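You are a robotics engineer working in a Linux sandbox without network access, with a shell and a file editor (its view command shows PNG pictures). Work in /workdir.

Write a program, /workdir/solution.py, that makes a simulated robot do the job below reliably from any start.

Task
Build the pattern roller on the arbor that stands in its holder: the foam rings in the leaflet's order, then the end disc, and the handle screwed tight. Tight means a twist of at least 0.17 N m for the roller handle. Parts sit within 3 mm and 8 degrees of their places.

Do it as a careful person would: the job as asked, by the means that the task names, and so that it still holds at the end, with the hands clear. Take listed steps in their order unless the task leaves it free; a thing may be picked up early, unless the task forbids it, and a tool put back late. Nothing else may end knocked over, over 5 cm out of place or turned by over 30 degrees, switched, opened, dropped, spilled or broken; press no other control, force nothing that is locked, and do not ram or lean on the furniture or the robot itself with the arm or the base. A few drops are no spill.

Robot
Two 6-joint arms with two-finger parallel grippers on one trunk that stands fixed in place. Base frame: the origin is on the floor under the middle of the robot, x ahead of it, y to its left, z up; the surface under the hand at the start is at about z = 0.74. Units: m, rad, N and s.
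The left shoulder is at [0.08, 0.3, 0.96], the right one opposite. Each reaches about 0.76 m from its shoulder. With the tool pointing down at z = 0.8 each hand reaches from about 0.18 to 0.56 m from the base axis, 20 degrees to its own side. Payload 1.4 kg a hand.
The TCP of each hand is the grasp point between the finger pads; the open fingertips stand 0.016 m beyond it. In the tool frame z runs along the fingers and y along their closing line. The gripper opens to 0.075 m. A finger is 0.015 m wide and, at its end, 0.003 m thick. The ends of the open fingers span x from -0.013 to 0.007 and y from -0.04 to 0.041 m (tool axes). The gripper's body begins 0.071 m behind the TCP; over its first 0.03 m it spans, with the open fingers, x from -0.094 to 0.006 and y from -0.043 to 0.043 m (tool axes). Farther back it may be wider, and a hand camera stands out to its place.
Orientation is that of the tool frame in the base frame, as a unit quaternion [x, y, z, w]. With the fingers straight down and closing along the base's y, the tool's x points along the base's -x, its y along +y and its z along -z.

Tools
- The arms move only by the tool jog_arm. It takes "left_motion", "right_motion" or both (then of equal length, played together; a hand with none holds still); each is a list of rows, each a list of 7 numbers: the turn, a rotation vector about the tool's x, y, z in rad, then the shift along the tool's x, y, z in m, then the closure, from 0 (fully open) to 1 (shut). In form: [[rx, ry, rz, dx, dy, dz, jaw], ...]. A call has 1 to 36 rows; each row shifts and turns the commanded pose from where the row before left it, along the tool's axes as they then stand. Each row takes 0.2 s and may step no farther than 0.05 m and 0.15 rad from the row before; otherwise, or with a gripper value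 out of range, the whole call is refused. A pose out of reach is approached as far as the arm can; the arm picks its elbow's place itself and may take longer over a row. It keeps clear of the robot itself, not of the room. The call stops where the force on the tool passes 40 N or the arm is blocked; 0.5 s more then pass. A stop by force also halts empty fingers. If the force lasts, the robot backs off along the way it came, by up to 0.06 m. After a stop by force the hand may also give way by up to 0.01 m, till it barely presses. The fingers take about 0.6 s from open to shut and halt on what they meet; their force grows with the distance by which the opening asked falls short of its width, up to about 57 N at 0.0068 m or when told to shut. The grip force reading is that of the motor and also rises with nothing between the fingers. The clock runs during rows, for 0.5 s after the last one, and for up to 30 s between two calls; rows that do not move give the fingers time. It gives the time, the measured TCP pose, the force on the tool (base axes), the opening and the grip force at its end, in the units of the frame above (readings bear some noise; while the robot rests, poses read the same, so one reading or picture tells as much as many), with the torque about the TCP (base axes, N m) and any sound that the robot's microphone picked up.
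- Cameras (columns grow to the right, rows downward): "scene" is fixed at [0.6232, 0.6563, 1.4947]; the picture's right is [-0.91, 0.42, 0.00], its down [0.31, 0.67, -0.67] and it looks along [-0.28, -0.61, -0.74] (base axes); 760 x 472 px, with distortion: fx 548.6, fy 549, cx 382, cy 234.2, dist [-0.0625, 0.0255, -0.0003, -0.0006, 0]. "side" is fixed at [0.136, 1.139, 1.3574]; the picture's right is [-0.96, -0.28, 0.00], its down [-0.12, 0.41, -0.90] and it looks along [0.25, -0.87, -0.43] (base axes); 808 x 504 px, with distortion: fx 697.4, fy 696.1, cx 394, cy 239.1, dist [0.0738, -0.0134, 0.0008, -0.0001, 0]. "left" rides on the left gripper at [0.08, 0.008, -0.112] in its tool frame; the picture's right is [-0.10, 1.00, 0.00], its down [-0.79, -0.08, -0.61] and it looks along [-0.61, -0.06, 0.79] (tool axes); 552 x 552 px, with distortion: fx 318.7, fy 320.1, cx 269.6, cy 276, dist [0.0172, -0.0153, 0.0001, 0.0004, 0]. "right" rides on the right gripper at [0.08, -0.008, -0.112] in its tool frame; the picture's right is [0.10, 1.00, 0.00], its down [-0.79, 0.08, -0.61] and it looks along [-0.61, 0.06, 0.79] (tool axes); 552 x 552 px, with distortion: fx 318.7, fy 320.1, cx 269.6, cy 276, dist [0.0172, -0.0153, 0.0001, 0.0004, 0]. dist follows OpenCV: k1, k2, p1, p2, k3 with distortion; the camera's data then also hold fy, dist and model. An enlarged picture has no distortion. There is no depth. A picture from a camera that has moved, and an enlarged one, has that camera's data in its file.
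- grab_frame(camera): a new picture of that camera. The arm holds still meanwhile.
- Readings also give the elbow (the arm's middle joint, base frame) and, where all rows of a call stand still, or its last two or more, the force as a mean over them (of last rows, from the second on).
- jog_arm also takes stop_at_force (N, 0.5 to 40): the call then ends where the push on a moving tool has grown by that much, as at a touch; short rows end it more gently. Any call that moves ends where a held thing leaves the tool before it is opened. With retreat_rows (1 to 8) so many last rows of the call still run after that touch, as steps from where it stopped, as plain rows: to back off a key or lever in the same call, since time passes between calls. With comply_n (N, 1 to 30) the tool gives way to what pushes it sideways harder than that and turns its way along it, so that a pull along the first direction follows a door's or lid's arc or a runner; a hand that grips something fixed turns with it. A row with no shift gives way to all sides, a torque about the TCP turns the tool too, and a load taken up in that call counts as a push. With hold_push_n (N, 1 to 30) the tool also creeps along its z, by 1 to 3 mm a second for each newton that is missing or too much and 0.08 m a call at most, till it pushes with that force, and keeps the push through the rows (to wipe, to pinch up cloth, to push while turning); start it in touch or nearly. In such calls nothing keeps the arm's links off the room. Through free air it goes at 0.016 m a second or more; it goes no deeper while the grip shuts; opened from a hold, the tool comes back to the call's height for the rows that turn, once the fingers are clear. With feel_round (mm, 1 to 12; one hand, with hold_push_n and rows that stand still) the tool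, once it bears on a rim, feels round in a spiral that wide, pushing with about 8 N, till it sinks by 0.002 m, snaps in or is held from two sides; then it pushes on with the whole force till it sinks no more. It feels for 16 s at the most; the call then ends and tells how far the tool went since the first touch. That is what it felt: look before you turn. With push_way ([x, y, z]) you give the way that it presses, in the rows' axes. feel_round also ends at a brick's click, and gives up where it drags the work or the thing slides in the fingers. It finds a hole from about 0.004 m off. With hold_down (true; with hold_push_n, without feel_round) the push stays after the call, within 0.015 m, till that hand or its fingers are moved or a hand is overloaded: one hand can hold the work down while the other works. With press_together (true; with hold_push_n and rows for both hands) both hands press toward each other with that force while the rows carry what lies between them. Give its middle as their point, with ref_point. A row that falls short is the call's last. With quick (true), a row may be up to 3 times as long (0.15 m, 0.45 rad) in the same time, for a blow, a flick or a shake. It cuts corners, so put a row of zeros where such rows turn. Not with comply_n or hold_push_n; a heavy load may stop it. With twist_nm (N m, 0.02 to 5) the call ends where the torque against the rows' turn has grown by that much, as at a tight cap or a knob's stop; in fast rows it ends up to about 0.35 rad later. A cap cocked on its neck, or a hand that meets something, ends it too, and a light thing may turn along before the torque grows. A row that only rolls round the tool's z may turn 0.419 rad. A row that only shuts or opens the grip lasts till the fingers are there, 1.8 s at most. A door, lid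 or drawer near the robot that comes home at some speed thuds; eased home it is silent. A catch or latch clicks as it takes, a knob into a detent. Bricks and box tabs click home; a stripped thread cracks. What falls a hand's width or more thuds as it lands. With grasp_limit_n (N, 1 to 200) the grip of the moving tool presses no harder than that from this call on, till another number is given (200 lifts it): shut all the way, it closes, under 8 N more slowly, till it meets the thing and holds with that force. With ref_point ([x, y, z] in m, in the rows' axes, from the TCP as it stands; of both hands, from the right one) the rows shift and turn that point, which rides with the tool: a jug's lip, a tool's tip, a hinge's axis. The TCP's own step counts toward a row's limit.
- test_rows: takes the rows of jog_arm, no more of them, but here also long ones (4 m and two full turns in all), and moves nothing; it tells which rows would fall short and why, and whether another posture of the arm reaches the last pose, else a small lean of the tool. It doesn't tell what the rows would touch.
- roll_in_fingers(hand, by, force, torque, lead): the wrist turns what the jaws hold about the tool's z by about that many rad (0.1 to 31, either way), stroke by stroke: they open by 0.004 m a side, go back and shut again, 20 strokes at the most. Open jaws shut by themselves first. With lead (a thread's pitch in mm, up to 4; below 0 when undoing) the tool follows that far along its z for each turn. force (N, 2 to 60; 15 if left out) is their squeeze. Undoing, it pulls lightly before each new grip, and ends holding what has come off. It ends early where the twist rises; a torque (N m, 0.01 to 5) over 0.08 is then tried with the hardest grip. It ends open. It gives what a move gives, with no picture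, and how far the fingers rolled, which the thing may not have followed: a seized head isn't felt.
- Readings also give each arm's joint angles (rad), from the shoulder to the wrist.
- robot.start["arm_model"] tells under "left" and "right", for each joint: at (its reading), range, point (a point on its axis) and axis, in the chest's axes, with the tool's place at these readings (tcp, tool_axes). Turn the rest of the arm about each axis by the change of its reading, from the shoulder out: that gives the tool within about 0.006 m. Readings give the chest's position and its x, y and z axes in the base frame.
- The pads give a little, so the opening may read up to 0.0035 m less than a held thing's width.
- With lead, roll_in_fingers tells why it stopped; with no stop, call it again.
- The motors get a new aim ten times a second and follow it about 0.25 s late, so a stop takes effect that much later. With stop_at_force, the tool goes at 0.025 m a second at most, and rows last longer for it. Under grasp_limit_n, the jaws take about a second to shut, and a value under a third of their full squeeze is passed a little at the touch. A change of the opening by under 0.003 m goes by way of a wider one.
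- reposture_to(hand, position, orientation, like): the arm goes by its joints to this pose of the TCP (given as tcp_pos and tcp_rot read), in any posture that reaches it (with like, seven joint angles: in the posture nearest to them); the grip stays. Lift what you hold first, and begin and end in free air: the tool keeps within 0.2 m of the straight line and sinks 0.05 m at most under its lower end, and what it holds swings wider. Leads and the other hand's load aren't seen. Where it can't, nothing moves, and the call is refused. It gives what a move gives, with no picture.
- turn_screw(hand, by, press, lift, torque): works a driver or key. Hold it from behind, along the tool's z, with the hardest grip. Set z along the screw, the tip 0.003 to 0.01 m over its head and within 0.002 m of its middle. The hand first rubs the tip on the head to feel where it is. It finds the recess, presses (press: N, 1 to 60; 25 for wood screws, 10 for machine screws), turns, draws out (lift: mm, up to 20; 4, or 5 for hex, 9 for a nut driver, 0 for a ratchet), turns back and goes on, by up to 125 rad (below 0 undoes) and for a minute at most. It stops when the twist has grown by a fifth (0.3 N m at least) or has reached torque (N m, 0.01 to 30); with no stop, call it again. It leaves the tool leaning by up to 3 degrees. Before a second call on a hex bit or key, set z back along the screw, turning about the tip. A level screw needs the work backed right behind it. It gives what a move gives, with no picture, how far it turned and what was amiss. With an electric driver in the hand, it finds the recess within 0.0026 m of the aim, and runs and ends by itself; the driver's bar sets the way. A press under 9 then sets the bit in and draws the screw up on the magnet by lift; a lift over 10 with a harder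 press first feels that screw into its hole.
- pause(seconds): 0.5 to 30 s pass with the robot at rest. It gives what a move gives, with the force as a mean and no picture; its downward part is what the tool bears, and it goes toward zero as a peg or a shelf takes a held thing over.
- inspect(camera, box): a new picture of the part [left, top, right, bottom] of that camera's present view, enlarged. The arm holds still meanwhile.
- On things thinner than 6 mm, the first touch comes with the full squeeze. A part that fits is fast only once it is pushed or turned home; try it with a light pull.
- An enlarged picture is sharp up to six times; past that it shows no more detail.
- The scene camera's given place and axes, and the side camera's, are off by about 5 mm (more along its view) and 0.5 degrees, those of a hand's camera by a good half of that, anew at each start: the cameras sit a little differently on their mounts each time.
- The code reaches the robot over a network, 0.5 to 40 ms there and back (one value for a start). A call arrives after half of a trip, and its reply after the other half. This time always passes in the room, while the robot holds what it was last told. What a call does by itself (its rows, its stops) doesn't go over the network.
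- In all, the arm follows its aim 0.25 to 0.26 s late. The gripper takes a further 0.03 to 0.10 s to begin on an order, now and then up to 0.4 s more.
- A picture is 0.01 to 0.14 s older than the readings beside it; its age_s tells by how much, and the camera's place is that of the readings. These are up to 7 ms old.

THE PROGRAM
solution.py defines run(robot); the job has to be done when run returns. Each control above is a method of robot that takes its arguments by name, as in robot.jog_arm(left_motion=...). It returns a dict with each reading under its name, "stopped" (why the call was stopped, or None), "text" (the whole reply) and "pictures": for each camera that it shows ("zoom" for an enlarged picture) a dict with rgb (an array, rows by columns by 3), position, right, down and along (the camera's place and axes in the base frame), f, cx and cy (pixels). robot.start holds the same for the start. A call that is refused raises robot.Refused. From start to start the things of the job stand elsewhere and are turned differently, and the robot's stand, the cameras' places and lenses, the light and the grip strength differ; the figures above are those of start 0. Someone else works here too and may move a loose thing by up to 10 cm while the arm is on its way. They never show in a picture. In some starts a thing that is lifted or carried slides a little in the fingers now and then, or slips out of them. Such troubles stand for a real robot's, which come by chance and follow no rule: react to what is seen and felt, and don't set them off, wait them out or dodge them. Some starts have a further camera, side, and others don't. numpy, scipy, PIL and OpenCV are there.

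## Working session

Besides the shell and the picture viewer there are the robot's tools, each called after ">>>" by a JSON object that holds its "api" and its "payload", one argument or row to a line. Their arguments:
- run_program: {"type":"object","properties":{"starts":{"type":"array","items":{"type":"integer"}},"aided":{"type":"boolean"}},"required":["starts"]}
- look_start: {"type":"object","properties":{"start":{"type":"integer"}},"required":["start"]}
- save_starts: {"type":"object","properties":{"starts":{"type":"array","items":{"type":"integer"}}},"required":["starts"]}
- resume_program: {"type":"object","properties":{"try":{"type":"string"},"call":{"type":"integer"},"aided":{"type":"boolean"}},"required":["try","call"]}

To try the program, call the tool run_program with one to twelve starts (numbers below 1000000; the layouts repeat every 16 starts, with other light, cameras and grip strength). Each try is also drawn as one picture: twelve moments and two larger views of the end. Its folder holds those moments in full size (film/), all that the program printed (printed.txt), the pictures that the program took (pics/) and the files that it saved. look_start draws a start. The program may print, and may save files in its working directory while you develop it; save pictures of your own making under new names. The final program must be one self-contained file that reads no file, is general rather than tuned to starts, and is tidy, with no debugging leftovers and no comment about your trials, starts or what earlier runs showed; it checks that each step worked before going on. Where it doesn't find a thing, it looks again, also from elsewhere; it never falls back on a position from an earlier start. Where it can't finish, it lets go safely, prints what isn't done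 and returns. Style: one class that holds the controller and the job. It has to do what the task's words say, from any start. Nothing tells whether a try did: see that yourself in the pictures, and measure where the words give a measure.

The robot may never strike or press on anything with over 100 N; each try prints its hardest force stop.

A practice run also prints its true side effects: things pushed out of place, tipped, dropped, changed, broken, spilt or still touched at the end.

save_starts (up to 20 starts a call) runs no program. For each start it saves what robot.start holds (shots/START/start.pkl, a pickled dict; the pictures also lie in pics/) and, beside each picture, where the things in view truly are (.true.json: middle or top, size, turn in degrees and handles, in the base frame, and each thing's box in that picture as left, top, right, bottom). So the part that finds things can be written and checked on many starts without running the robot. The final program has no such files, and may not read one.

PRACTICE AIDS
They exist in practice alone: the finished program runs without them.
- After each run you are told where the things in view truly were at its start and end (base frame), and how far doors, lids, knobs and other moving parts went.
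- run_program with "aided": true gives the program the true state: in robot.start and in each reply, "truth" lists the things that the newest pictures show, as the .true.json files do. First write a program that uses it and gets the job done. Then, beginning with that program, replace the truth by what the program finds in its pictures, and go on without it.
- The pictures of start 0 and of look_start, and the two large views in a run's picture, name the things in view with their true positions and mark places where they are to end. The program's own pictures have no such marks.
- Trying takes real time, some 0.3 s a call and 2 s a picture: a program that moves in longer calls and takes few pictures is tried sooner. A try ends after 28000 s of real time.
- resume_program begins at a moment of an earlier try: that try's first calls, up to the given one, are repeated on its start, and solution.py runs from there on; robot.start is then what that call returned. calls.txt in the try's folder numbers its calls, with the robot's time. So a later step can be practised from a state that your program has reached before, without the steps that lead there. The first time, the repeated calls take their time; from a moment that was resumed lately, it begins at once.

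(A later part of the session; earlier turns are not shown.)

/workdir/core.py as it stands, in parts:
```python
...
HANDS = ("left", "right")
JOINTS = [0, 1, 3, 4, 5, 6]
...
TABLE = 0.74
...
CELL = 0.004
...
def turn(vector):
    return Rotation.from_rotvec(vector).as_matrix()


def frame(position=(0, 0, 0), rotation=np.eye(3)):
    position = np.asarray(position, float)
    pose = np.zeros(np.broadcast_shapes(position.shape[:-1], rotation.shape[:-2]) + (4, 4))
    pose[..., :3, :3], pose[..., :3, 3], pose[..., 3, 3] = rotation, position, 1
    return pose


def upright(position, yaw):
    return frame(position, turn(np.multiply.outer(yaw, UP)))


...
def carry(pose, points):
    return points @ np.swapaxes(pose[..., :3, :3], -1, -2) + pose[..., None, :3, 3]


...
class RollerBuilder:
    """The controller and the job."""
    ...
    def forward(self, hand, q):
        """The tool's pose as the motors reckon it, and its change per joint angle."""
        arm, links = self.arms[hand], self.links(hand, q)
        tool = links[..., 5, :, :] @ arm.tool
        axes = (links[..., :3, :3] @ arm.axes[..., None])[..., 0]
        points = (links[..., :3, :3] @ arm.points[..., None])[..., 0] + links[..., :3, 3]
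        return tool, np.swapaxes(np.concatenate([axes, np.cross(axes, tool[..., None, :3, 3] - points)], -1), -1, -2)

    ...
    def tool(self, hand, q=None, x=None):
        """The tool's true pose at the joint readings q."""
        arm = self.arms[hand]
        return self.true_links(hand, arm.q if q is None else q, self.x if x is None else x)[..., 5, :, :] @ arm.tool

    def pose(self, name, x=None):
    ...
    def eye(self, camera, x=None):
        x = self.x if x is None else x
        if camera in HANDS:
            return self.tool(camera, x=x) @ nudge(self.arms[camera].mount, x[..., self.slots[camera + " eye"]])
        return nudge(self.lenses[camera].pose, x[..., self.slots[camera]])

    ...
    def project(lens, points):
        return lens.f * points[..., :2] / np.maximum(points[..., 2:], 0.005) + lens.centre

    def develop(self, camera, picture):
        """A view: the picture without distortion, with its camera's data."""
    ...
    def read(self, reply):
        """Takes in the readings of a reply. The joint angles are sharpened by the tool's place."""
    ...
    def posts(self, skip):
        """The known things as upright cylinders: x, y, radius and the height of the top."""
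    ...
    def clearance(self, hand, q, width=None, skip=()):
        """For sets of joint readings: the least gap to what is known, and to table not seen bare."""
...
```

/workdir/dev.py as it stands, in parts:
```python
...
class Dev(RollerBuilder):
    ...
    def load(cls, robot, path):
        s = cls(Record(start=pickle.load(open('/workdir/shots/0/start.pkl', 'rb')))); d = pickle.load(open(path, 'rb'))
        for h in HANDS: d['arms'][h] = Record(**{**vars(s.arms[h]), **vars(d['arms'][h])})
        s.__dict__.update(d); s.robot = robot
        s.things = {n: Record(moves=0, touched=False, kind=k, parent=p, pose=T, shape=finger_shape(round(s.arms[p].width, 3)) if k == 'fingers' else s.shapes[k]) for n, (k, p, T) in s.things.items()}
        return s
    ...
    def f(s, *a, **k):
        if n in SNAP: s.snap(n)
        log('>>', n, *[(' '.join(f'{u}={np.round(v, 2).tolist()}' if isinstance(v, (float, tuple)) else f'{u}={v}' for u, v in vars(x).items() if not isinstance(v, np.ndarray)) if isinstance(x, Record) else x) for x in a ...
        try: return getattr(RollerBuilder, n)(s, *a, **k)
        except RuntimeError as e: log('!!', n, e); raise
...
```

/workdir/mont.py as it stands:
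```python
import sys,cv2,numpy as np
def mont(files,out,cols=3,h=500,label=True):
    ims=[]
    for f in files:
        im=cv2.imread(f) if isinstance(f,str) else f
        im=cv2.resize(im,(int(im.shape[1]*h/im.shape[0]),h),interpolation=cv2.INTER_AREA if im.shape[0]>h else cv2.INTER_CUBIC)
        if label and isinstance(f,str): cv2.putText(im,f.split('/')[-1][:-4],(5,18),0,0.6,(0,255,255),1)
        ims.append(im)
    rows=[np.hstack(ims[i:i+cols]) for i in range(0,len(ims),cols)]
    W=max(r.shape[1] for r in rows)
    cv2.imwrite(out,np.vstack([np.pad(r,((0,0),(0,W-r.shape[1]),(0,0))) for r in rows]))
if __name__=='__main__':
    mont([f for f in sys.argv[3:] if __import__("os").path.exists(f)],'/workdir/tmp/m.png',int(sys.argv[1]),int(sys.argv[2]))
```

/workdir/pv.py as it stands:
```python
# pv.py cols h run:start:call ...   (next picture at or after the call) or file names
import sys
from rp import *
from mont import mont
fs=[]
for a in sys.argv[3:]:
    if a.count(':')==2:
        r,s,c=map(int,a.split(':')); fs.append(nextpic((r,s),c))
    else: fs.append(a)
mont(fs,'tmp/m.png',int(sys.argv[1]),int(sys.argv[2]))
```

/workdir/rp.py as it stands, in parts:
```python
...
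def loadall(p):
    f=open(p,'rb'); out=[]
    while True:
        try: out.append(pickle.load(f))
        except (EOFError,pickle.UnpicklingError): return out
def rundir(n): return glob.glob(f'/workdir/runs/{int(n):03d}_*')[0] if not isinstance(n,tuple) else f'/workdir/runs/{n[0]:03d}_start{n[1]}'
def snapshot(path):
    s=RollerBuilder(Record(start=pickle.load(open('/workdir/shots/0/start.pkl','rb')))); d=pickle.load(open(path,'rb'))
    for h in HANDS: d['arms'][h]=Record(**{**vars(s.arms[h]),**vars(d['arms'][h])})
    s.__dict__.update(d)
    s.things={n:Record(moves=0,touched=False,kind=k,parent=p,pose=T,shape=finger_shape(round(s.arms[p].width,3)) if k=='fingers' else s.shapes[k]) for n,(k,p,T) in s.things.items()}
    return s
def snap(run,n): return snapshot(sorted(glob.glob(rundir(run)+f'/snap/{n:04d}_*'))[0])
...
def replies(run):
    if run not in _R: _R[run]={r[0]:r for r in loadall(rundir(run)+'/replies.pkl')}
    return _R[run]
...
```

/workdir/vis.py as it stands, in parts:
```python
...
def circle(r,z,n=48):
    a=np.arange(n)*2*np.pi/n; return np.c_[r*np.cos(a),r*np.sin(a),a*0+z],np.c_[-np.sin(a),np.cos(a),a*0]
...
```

```bash
cd /workdir && ./lg 18 52 262 267 'moved|park|obs'; ./lg 18 61 311 335 'moved|park|obs.*True'; ./lg 18 61 375 395 'moved|park|obs.*True'| cut -c1-120; grep -h '^\[320\] TEXT' runs/018_start62/log.txt | cut -c1-700; ./lg 18 62 305 321 'moved|park|obs.*True'; python3 pv.py 3 450 18:52:265 18:52:271 18:52:273 18:61:316 18:61:318 18:61:327
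```

```text
[262] >> check_arbor
[262] >> vantage left 0.25 0 0.6
[263] travel left 1 err [ 4.9 -2.2 -5.0 6.3 7.4 7.6] [-0.6 -0.7 1.9] mv 
[264] search left disc True [708.8 321.0 758.1]
[265] >> fetch disc
[265] >> pick cost=7.81 name=disc hand=left grasp=[0.1, 0.82, 0.0] direct=False
[266] TEXT stopped in row 18 (left hand): the force on the tool passed its limit at 40 N (the readings are from after the stop); the commanded pose is
[266] >> anchor left
[267] !! pick the left arm fell short: stopped in row 18 (left hand): the force on the tool passed its limit at 40 N (the readings are from after the 
[267] !! fetch the left arm fell short: stopped in row 18 (left hand): the force on the tool passed its limit at 40 N (the readings are from after the
[267] >> free_hands
[311] >> check_arbor
[311] >> vantage left 0.25 0 0.6
[312] travel left 3 err [ 6.3 -8.1 12.4 -12.8 0.7 -1.3] [-1.6 -2.7 1.0] mv 
[313] search left disc True [670.9 91.4 740.0]
[314] >> fetch disc
[314] >> pick cost=1.63 name=disc hand=left grasp=[-0.68, 0.77, 0.0] direct=True
[315] travel left 3 err [ -5.8 -18.6 25.4 -20.9 -1.5 -0.1] [2.3 3.0 4.8] mv 
[317] travel left 4 err [-0.3 6.3 -6.7 7.9 0.3 1.6] [-1.1 0.5 -2.5] mv 
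[319] TEXT stopped in row 4 (left hand): the force on the tool passed its limit at 40 N (the readings are from after the stop); the commanded pose is 
[319] >> anchor left
[320] !! pick the left arm fell short: stopped in row 4 (left hand): the force on the tool passed its limit at 40 N (the readings are from after the s
[320] !! fetch the left arm fell short: stopped in row 4 (left hand): the force on the tool passed its limit at 40 N (the readings are from after the 
[320] >> free_hands
[322] travel left 3 err [ 0.7 -15.1 23.2 -16.7 -1.1 0.2] [ 0.2 -0.8 2.9] mv 
[323] >> check_arbor
[323] >> fetch disc
[323] >> pick cost=1.66 name=disc hand=left grasp=[-0.68, 0.77, 0.0] direct=True
[324] travel left 1 err [ -0.4 -7.6 7.3 -11.3 -0.0 3.8] [ 1.7 -0.3 3.5] mv [ -0.7 -8.2 -35.1 40.5 -0.3 1.3]
[326] travel left 3 err [-1.0 -2.7 -6.7 1.7 -1.1 2.0] [ 1.8 -0.1 4.1] mv 
[328] travel left 2 err [ 1.5 -4.8 10.3 -4.4 -1.0 2.3] [-1.2 -1.0 -0.2] mv [ -0.9 34.6 19.8 -42.4 1.1 -2.3]
[330] travel left 4 err [ 0.6 -1.3 4.8 -4.7 -1.6 0.4] [-0.1 -0.6 -0.3] mv 
[331] >> mount left
[331] >> bring left
[332] travel left 3 err [ 1.9 -1.4 -14.2 -3.3 -1.4 2.8] [ 1.7 -2.8 6.7] mv 
[333] obs left ribbed ring 2: None m0.63 c0.16 o4.7 s0.29
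[335] seen rel [-0.9 0.6 -0.0] [ -2.9 -4.0 237.6] F [0.9, -0.7, 0.7] [-0.04, -0.05, 0.02] w 0.0389 37.7
[335] >> line_up left 0.208 4.886921905584122 (0.04, 0.0006, 0.0025)
[375] >> DROPPED handle over
[375] NOW [([0.562, -0.001, 0.968], -91.0, 1)]
[375] !! start_thread test drop
[375] >> free_hands
[376] >> set_down left
[377] TEXT stopped in row 10 (left hand): the force on the tool passed its limit at 40 N (the readings are from after th
[377] >> anchor left
[378] !! set_down the left arm fell short: stopped in row 10 (left hand): the force on the tool passed its limit at 40 N
[378] !! free_hands the left arm fell short: stopped in row 10 (left hand): the force on the tool passed its limit at 40
[378] >> free_hands
[381] >> check_arbor
[381] >> vantage left 0.25 0 0.6
[382] travel left 1 err [-2.1 -4.1 10.4 -9.9 4.1 1.7] [ 0.8 1.5 -0.6] mv 
[383] search left handle False 
[384] obs left holder: None m0.33 c0.00 o22.6 s0.12
[384] >> fetch handle
[384] >> pick cost=3.61 name=handle hand=left grasp=[-0.1, 0.87, 0.0] direct=True
[385] travel left 2 err [ 0.4 -5.4 13.6 -11.0 4.4 3.1] [ 0.2 0.3 -0.5] mv 
[387] travel left 3 err [ 0.7 -2.2 1.1 3.9 2.2 -2.1] [-0.9 0.6 0.3] mv 
[389] travel left 2 err [ 0.8 -2.9 -2.2 6.8 0.4 -1.6] [-0.9 0.2 1.5] mv 
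[390] travel left 1 err [ 2.2 -2.7 0.2 -8.0 0.1 -0.1] [ 0.6 -1.9 2.6] mv [ 0.0 4.6 0.0 -3.8 1.9 0.0]
[391] travel left 1 err [ 0.2 6.2 -1.7 8.8 -4.5 -0.1] [-1.4 0.0 -4.2] mv [0.0 3.4 0.0 6.7 7.3 0.0]
[392] travel left 1 err [-0.3 -1.1 2.0 4.5 2.5 0.1] [-0.8 1.2 -0.7] mv [ 0.0 -5.8 0.0 -6.1 4.7 0.0]
[394] travel left 4 err [ 1.0 13.8 6.2 29.0 -3.2 0.6] [ -5.1 2.3 -14.1] mv 
[395] >> start_thread left
[395] >> bring left
[320] TEXT None ["right hand out of reach, approached as far as the arm can: row 1 (row 1: the arm can't take that pose from this posture; short by 0.0 m and 0.052 rad)"]
[305] >> DROPPED handle lined
[305] NOW [([0.502, -0.361, 0.968], -71.0, 0)]
[305] !! start_thread test drop
[305] >> free_hands
[307] >> set_down right
[308] travel right 3 err [-0.9 -4.7 3.7 0.5 0.3 1.0] [-1.0 0.1 0.6] mv 
[310] travel right 4 err [ 1.3 -19.3 -7.2 24.6 0.5 0.2] [0.8 0.0 6.5] mv 
[311] travel right 1 err [ -1.9 -20.4 -1.0 15.4 -2.6 -0.9] [ 0.1 -0.5 6.1] mv [ 0.0 21.0 0.0 -14.9 1.1 0.0]
[312] travel right 1 err [ -0.3 -19.1 -0.2 12.1 -0.1 -0.0] [ 0.4 -0.4 5.8] mv [ 0.0 20.7 0.0 -14.2 0.0 0.0]
[313] travel right 1 err [ -1.6 -19.2 -0.5 11.7 -0.2 -0.1] [ 0.4 -0.9 5.9] mv [ 0.0 19.2 0.0 -11.9 0.0 0.0]
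[314] travel right 1 err [ -0.6 -19.0 0.3 9.1 0.4 0.1] [ 0.7 -0.8 5.9] mv [ 2.0 19.3 0.0 -11.0 0.0 0.0]
[315] travel right 1 err [ 0.1 -17.1 -1.7 9.6 1.0 0.0] [ 1.1 -0.8 5.7] mv [ 0.0 18.9 0.0 -9.4 -1.1 0.0]
[316] travel right 1 err [ 1.4 -17.5 0.2 5.7 1.7 -0.0] [ 1.5 -0.5 5.7] mv [ 0.0 17.7 0.0 -7.6 0.0 0.0]
[317] travel right 1 err [ -1.1 -16.5 -0.6 4.7 0.2 0.0] [ 1.4 -1.4 5.6] mv [ 0.0 17.4 0.0 -6.0 0.0 0.0]
[318] travel right 1 err [ -0.4 -16.7 -0.2 3.8 0.3 -0.0] [ 1.6 -1.2 5.7] mv [ 0.0 16.6 0.0 -4.0 -2.2 0.0]
[319] travel right 2 err [ -1.4 -25.1 -12.9 -22.7 -0.1 0.1] [12.4 -7.7 15.0] mv 
[319] let_go rel [-3.7 -1.1 -0.0] [-157.1 -45.6 13.5] F [-2.7, 2.5, 7.6] [0.06, 0.17, -0.05] w 0.0231 35.2
[320] TEXT None ["right hand out of reach, approached as far as the arm can: row 1 (row 1: the arm can't take that pose from this posture; short by 0.
[320] >> anchor right
[321] !! set_down the right arm fell short: out of reach
[321] !! free_hands the right arm fell short: out of reach
[321] >> free_hands
```

View /workdir/tmp/m.png

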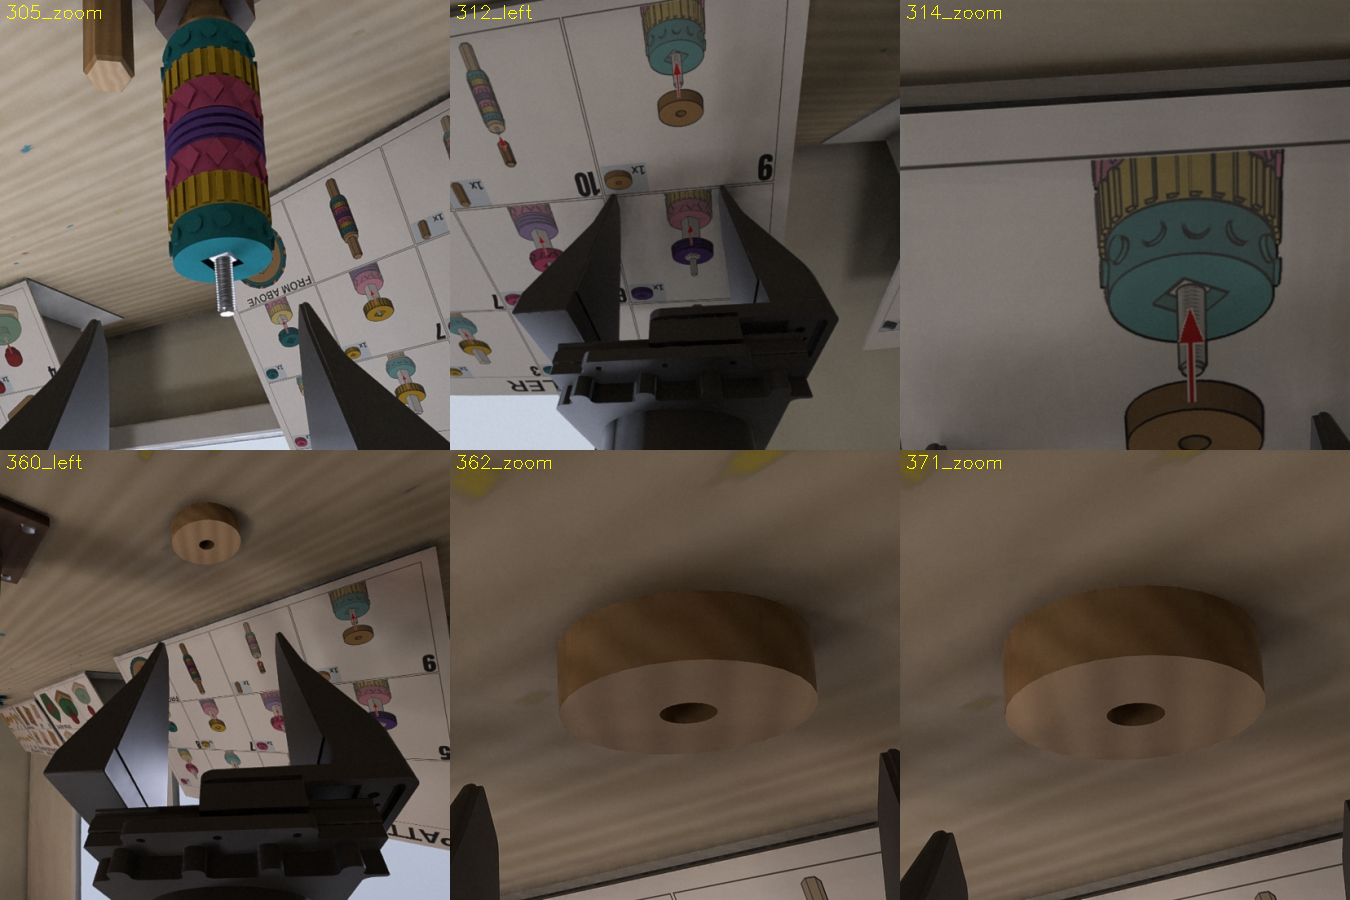

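```bash
cd /workdir && python3 -c "
from rp import *
R=(18,61)
b=snap(R,320); h='left'; arm=b.arms[h]
np.set_printoptions(precision=3)
print(b.pose('disc')[:3,3], b.pose('handle')[:3,3], arm.drag)
for n in (315,317,319,320,321,322,324,326,328,329,330):
    _,nm,k,r=replies(R)[n]; q=np.array(r['left_joint angles'])[JOINTS]
    T,J=b.forward(h,q)
    tau=J.T@np.r_[r['left_ft_torque'],r['left_contact_force']]
    print(n,nm,q,b.tool(h,q)[:3,3],r['left_contact_force'],tau,b.clearance(h,q[None],.06,('disc','table',*HANDS))[0])
print(np.array(replies(R)[319][2]['left_motion'])[:,:6]*1e3)
print(np.array(replies(R)[328][2]['left_motion'])[:,:6]*1e3)
print(replies(R)[319][3]['text'][:300])
import glob
F=[]
for d in glob.glob('runs/018_*'):
  for i,nm,k,r in loadall(d+'/replies.pkl'):
    if nm=='jog_arm':
      h=[a for a in k if 'motion' in a][0][:-7]; F.append((norm(r[h+'_contact_force']),r[h+'_joint angles'][3],d[-2:],i))
print([(round(f[0]),)+f[1:] for f in sorted(F)[::-1][:25]])
"
```

```text
[0.671 0.091 0.740] [0.537 0.140 0.740] [[ 0.008  0.022  0.021  0.019  0.016  0.019]
 [-0.009 -0.039 -0.023 -0.025 -0.016 -0.017]]
315 jog_arm [ 0.255  1.248  0.632  0.583  1.244 -0.312] [0.665 0.099 0.822] [-9.2, 2.4, -1.2] [ 0.394  2.057  2.552  2.085 -0.232  0.172] [0.047]
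317 jog_arm [ 0.262  1.328  0.653  0.497  1.244 -0.314] [0.664 0.095 0.775] [0.4, 0.3, -0.1] [-0.243  0.041 -0.004 -0.015  0.054 -0.018] [0.024]
319 jog_arm [ 0.258  1.363  0.654  0.468  1.246 -0.316] [0.664 0.098 0.756] [-1.3, 0.2, 0.1] [ 0.120  0.176  0.273  0.230 -0.062  0.046] [0.026]
320 reposture_to [ 0.258  1.361  0.656  0.466  1.246 -0.316] [0.664 0.098 0.756] [-0.2, 0.1, -0.7] [-0.000  0.487  0.318  0.134  0.010 -0.010] [0.027]
321 jog_arm [ 0.258  1.361  0.656  0.466  1.246 -0.316] [0.664 0.098 0.756] [-1.2, -0.3, -0.3] [ 0.443  0.360  0.342  0.213 -0.123  0.011] [0.027]
322 jog_arm [ 0.260  1.279  0.639  0.557  1.244 -0.316] [0.664 0.096 0.803] [1.4, -0.8, 0.0] [ 0.210 -0.275 -0.393 -0.351 -0.038 -0.025] [0.035]
324 jog_arm [ 0.258  1.265  0.609  0.588  1.244 -0.311] [0.666 0.096 0.819] [-10.2, 2.0, -0.7] [ 0.868  1.843  2.491  2.150 -0.341  0.156] [0.045]
326 jog_arm [ 0.257  1.319  0.654  0.487  1.246 -0.311] [0.668 0.097 0.781] [2.9, 0.1, -0.9] [-0.646  0.092 -0.321 -0.432  0.248 -0.084] [0.027]
328 jog_arm [ 0.258  1.349  0.684  0.440  1.246 -0.311] [0.664 0.098 0.757] [4.5, -2.0, -0.5] [ 0.325 -0.676 -1.087 -0.941 -0.009 -0.063] [0.026]
329 jog_arm [ 0.258  1.358  0.668  0.449  1.246 -0.311] [0.665 0.097 0.756] [-3.5, 0.5, 0.5] [ 0.402  0.402  0.727  0.661 -0.181  0.084] [0.025]
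330 jog_arm [ 0.258  1.274  0.599  0.600  1.244 -0.311] [0.665 0.097 0.816] [-5.3, 1.4, -1.6] [ 0.212  1.766  1.785  1.297 -0.080  0.094] [0.043]
[[  6.244  38.108 -22.131  36.095   2.909  22.645]
 [ -0.631  -1.885  19.783   3.398   1.182   4.052]
 [ -1.287  -1.316  -0.545   2.522   0.929   2.436]
 [ -0.000  -0.000  -0.000  -0.000   0.000   0.000]
 [ -0.000  -0.000  -0.000  -0.000   0.000   0.000]
 [ -6.707 -36.588   1.599 -28.557  -2.757 -15.924]]
[[ 12.374  35.607   4.390  33.168  -1.401  22.767]
 [  1.099   3.217  -1.147   5.418  -0.185   4.674]
 [-15.503   7.707   0.426   4.556   2.610   2.822]
 [  0.000  -0.000  -0.000   0.000  -0.000   0.000]
 [  0.000  -0.000  -0.000   0.000  -0.000   0.000]
 [  3.036 -41.566  -5.386 -27.772   0.075 -17.163]]
t: 838.1
left_tcp_pos: [0.6647, 0.0987, 0.7506]
left_tcp_rot: [0.315, 0.881, -0.144, 0.323]
left_contact_force: [-1.3, 0.2, 0.1]
left_ft_torque: [-0.03, -0.03, 0.02]
left_gripper_width: 0.0602
left_grip_force: 0.1
left_joint angles: [0.258, 1.363, 0.0, 0.654, 0.468, 1.246, -0.316]
left_elbow: [0.328
[(16, 0.559, '61', 153), (16, 0.744, '54', 220), (15, 0.862, '63', 114), (15, 0.885, '59', 202), (15, 0.941, '51', 54), (14, 0.794, '62', 253), (14, 0.819, '61', 129), (13, 0.836, '54', 223), (13, 1.19, '52', 321), (12, 1.138, '61', 16), (11, 1.267, '59', 193), (11, 0.705, '50', 137), (11, 0.773, '59', 100), (11, 0.707, '63', 232), (11, 0.831, '62', 48), (11, 0.859, '48', 12), (11, 1.244, '63', 156), (11, 0.798, '53', 338), (11, 0.735, '61', 138), (10, 0.789, '53', 335), (10, 0.609, '61', 324), (10, 0.85, '54', 225), (10, 0.67, '50', 131), (10, 0.571, '61', 154), (10, 1.426, '63', 206)]
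```

```bash
cd /workdir && cat > t_bare.py <<'EOF'
from rp import *
from mont import mont
def show(b):
    im=np.dstack([b.bare*120,(b.room>0.01)*120+b.bare*60,b.bare*120]).astype(np.uint8)
    for x,y,r,_ in b.posts(()): cv2.circle(im,(int((y+.9)/CELL),int((x-.05)/CELL)),int(r/CELL),(0,0,255),1)
    return np.ascontiguousarray(im[::-1,::-1])
if __name__=='__main__':
    ims=[]
    for s in sys.argv[2:]:
        f=sorted(glob.glob(rundir((int(sys.argv[1]),int(s)))+'/snap/*fetch*'))
        ims+=[show(snapshot(f[0])),show(snapshot(f[5]))]
    mont(ims,'tmp/m.png',2,300)
EOF
python3 t_bare.py 18 48 52 54
```

```text
(no output)
```

View /workdir/tmp/m.png

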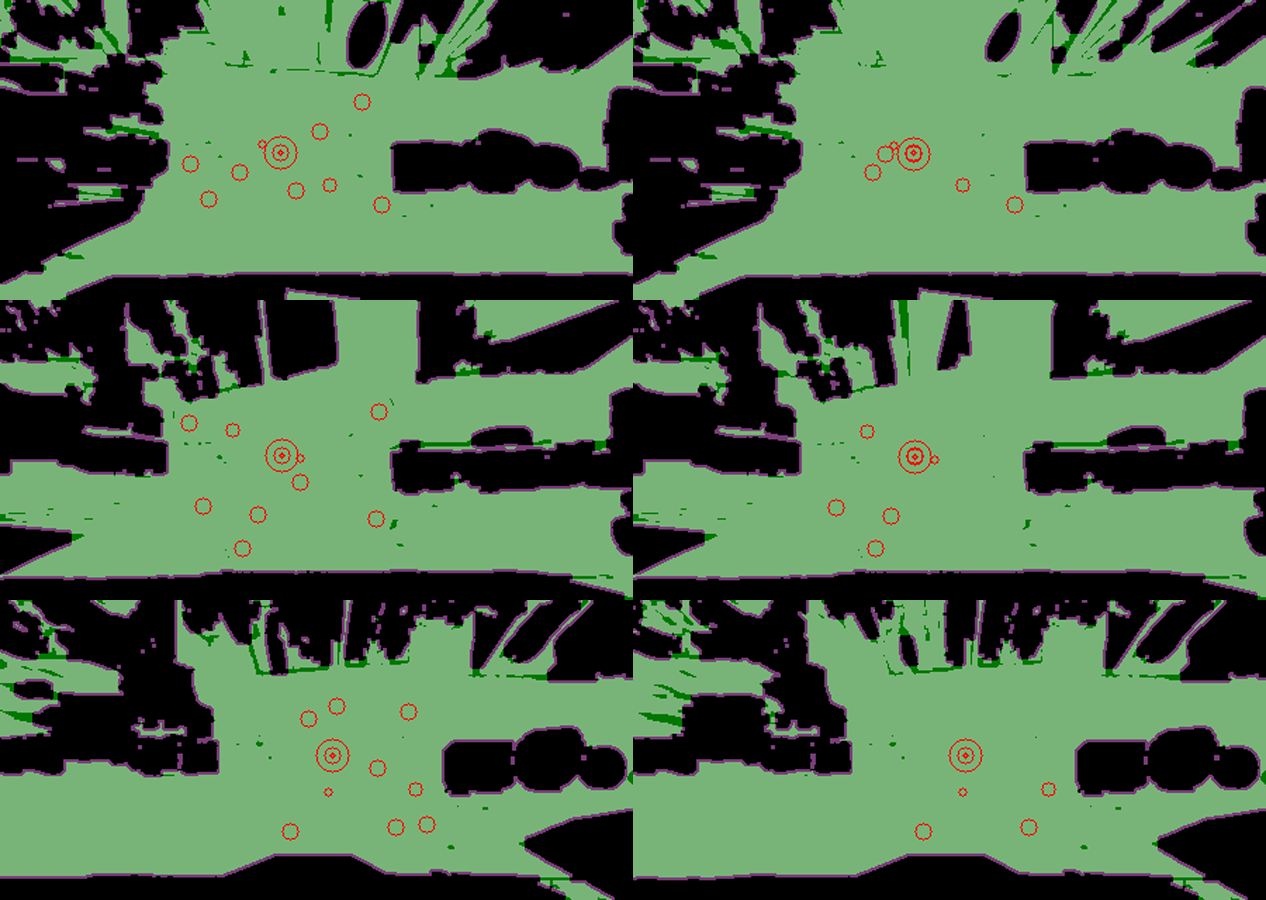

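```bash
cd /workdir && python3 -c "
from rp import *
seen={}
for d in sorted(glob.glob('runs/01[678]_*')):
    k=int(d.split('start')[1])
    for i,nm,kw,r in loadall(d+'/replies.pkl'):
        if isinstance(r,dict):
            for t in r.get('truth') or []:
                if 'leaflet' in t['name'] or t['name']=='roller arbor': seen.setdefault(k,{}).setdefault(t['name'],t)
for k in sorted(seen,key=lambda k:k%16):
    print(k,k%16,[(n,t['centre'],t['size'],t['yaw'],t['tilt']) if 'leaf' in n else t['centre'][:2] for n,t in seen[k].items()])
"; grep -l leaflet shots/*/pics/*.true.json | wc -l; python3 mont.py 4 300 shots/{0,1,2,3,4,5,6,7,8,9,10,11,12,13,14,15}/pics/000_scene.png
```

```text
0 0 [[0.46, 0.1], ('roller leaflet', [0.781, 0.033, 0.873], [0.42, 0.193, 0.265], -95.0, 0)]
32 0 [[0.46, 0.1], ('roller leaflet', [0.781, 0.033, 0.873], [0.42, 0.193, 0.265], -95.0, 0), ('baren leaflet', [0.769, -0.5, 0.873], [0.42, 0.193, 0.265], -90.0, 0)]
48 0 [[0.46, 0.1], ('roller leaflet', [0.781, 0.033, 0.873], [0.42, 0.193, 0.265], -95.0, 0)]
49 1 [[0.46, 0.15], ('roller leaflet', [0.735, 0.207, 0.873], [0.42, 0.193, 0.265], -86.0, 0)]
50 2 [[0.46, 0.0], ('roller leaflet', [0.785, -0.089, 0.873], [0.42, 0.193, 0.265], -82.0, 0)]
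35 3 [[0.51, 0.15], ('roller leaflet', [0.852, 0.153, 0.873], [0.42, 0.193, 0.265], -87.0, 0)]
51 3 [[0.51, 0.15], ('roller leaflet', [0.852, 0.153, 0.873], [0.42, 0.193, 0.265], -87.0, 0)]
20 4 [[0.46, 0.1], ('roller leaflet', [0.758, 0.171, 0.873], [0.42, 0.193, 0.265], -76.0, 0)]
36 4 [[0.46, 0.1], ('roller leaflet', [0.758, 0.171, 0.873], [0.42, 0.193, 0.265], -76.0, 0), ('baren leaflet', [0.769, -0.5, 0.873], [0.42, 0.193, 0.265], -90.0, 0)]
52 4 [[0.46, 0.1], ('roller leaflet', [0.758, 0.171, 0.873], [0.42, 0.193, 0.265], -76.0, 0)]
53 5 [[0.46, 0.05], ('roller leaflet', [0.797, 0.098, 0.873], [0.42, 0.193, 0.265], -87.0, 0)]
54 6 [[0.46, -0.05], ('roller leaflet', [0.792, -0.049, 0.873], [0.42, 0.193, 0.265], -85.0, 0)]
39 7 [[0.46, -0.05], ('roller leaflet', [0.795, 0.015, 0.873], [0.42, 0.193, 0.265], -86.0, 0)]
56 8 [[0.51, 0.05], ('roller leaflet', [0.785, 0.092, 0.873], [0.42, 0.193, 0.265], -91.0, 0)]
26 10 [[0.46, 0.1], ('roller leaflet', [0.789, 0.024, 0.873], [0.42, 0.193, 0.265], -90.0, 0)]
27 11 [[0.51, 0.15], ('roller leaflet', [0.801, 0.211, 0.873], [0.42, 0.193, 0.265], -90.0, 0)]
59 11 [[0.51, 0.15], ('roller leaflet', [0.801, 0.211, 0.873], [0.42, 0.193, 0.265], -90.0, 0)]
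29 13 [[0.56, 0.0], ('roller leaflet', [0.871, -0.029, 0.873], [0.42, 0.193, 0.265], -94.0, 0)]
61 13 [[0.56, 0.0], ('roller leaflet', [0.871, -0.03, 0.873], [0.42, 0.193, 0.265], -94.0, 0)]
30 14 [[0.502, -0.361], ('roller leaflet', [0.668, -0.608, 0.873], [0.42, 0.193, 0.265], -133.0, 0)]
62 14 [[0.502, -0.361], ('roller leaflet', [0.668, -0.608, 0.873], [0.42, 0.193, 0.265], -133.0, 0)]
63 15 [[0.46, 0.15], ('roller leaflet', [0.794, 0.23, 0.873], [0.42, 0.193, 0.265], -95.0, 0), ('baren leaflet', [0.769, -0.45, 0.873], [0.42, 0.193, 0.265], -90.0, 0)]
0
```

View /workdir/tmp/m.png

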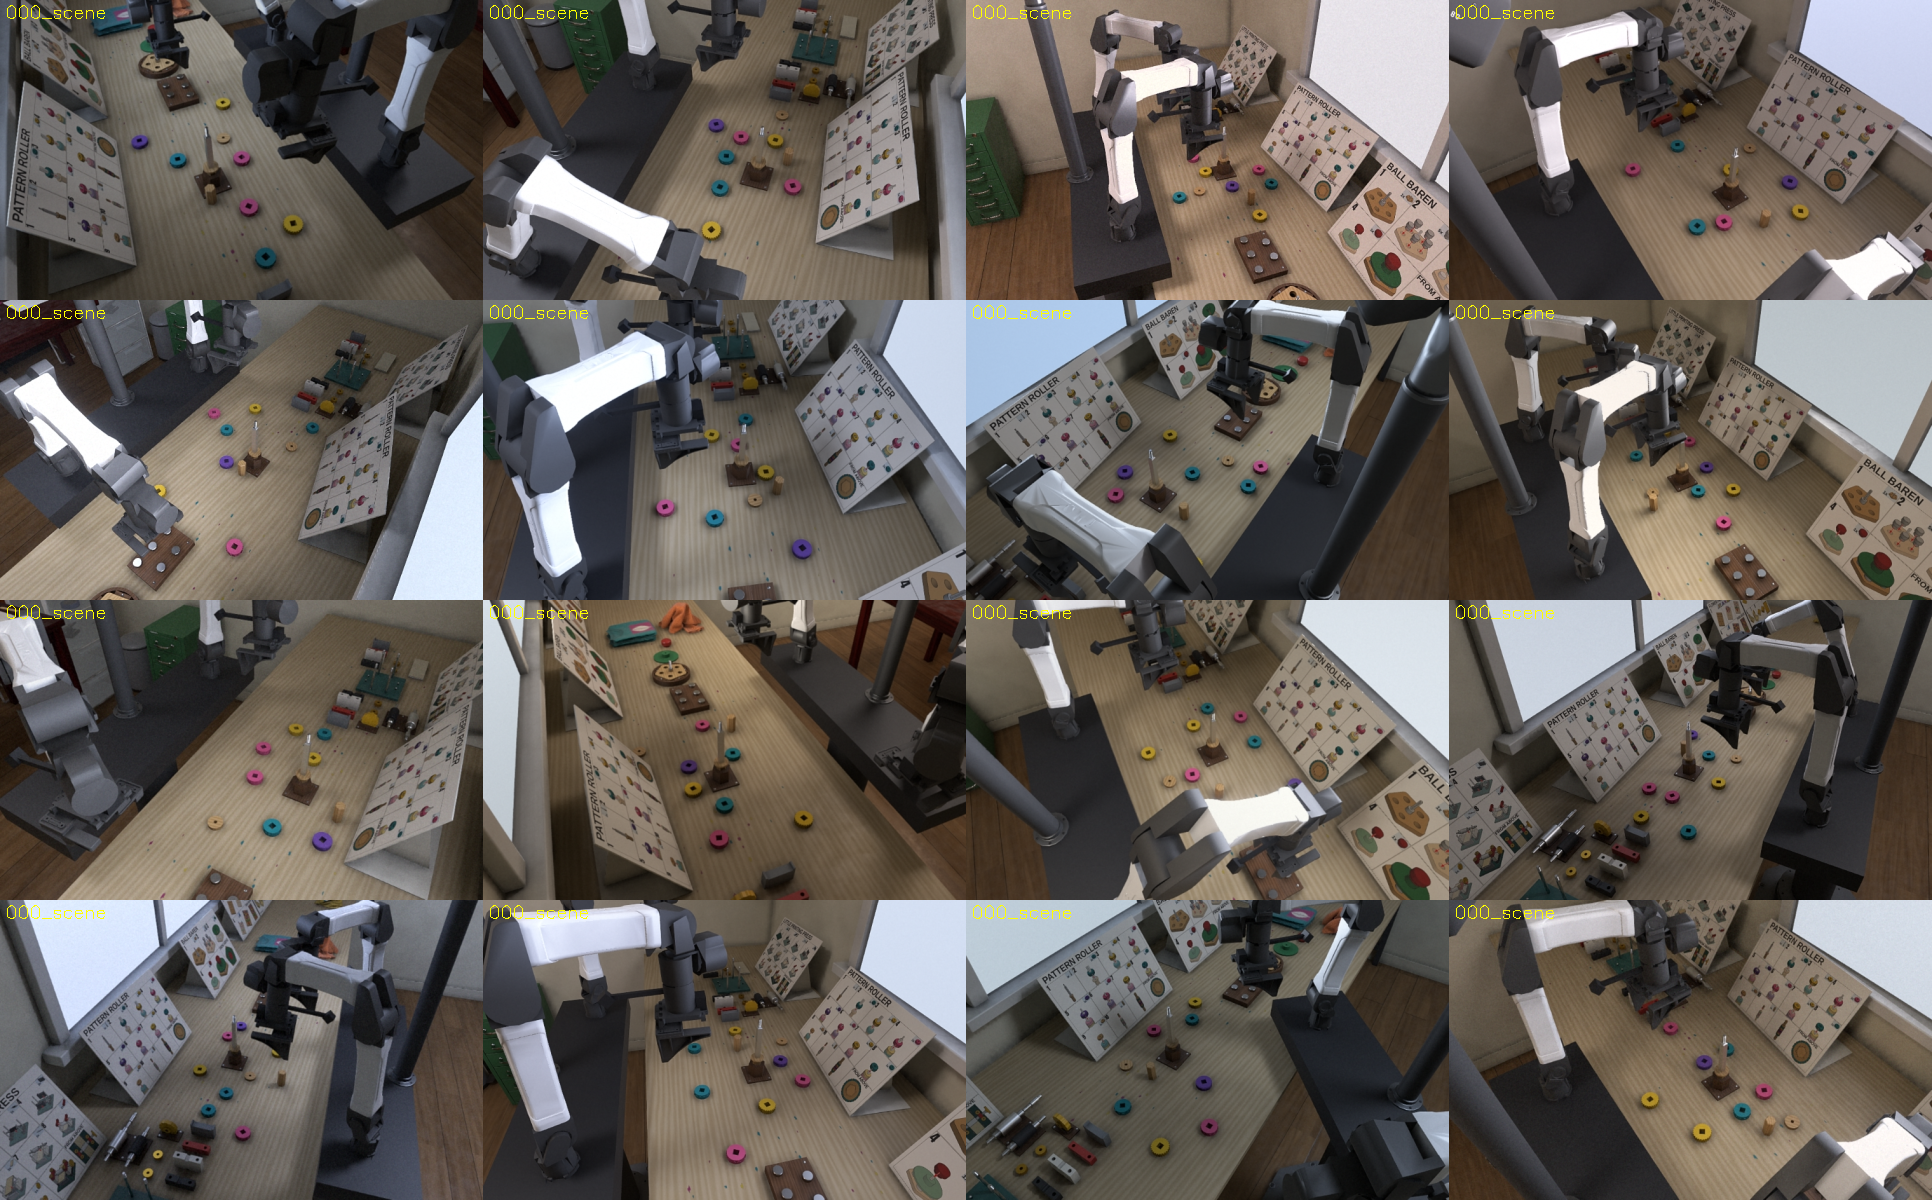

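```bash
cd /workdir && cat > t_leaf0.py <<'EOF'
from rp import *
from mont import mont
TR={0:(.781,.033,-95),1:(.735,.207,-86),2:(.785,-.089,-82),3:(.852,.153,-87),4:(.758,.171,-76),5:(.797,.098,-87),6:(.792,-.049,-85),7:(.795,.015,-86),8:(.785,.092,-91),10:(.789,.024,-90),11:(.801,.211,-90),13:(.871,-.03,-94),14:(.668,-.608,-133),15:(.794,.23,-95)}
def rect(b,v,k,lean,px=1400):
    x,y,yaw=TR[k]; P=upright([x,y,TABLE],np.radians(yaw))@frame([0,-.0965,0.002],turn([lean,0,0]))
    u,w=np.meshgrid(np.arange(-.25,.25,1/px),np.arange(.35,-.03,-1/px))
    pts=np.stack([u,w,0*u],-1).reshape(-1,3)
    pix=b.project(v,carry(inv(b.eye(v.camera))@P,pts)).reshape(u.shape+(2,)).astype(np.float32)
    im=cv2.remap(v.rgb[...,::-1],pix,None,cv2.INTER_CUBIC); im=np.clip(im*(190/np.percentile(im[200:400,200:500],80)),0,255).astype(np.uint8)
    for a in (-.21,0,.21):
        for c in (0,.1,.2,.3): cv2.circle(im,(int((a+.25)*px),int((.35-c)*px)),2,(0,0,255),-1)
    return im
if __name__=='__main__':
    ims=[]
    for k in (3,5,10,11):
        st=pickle.load(open(f'shots/{k}/start.pkl','rb')); b=RollerBuilder(Record(start=st)); b.read(st)
        ims.append(rect(b,b.develop('scene',st['pictures']['scene']),k,np.radians(float(sys.argv[1]))))
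    mont(ims,'tmp/m.png',2,532)
EOF
python3 t_leaf0.py 62
```

```text
(no output)
```

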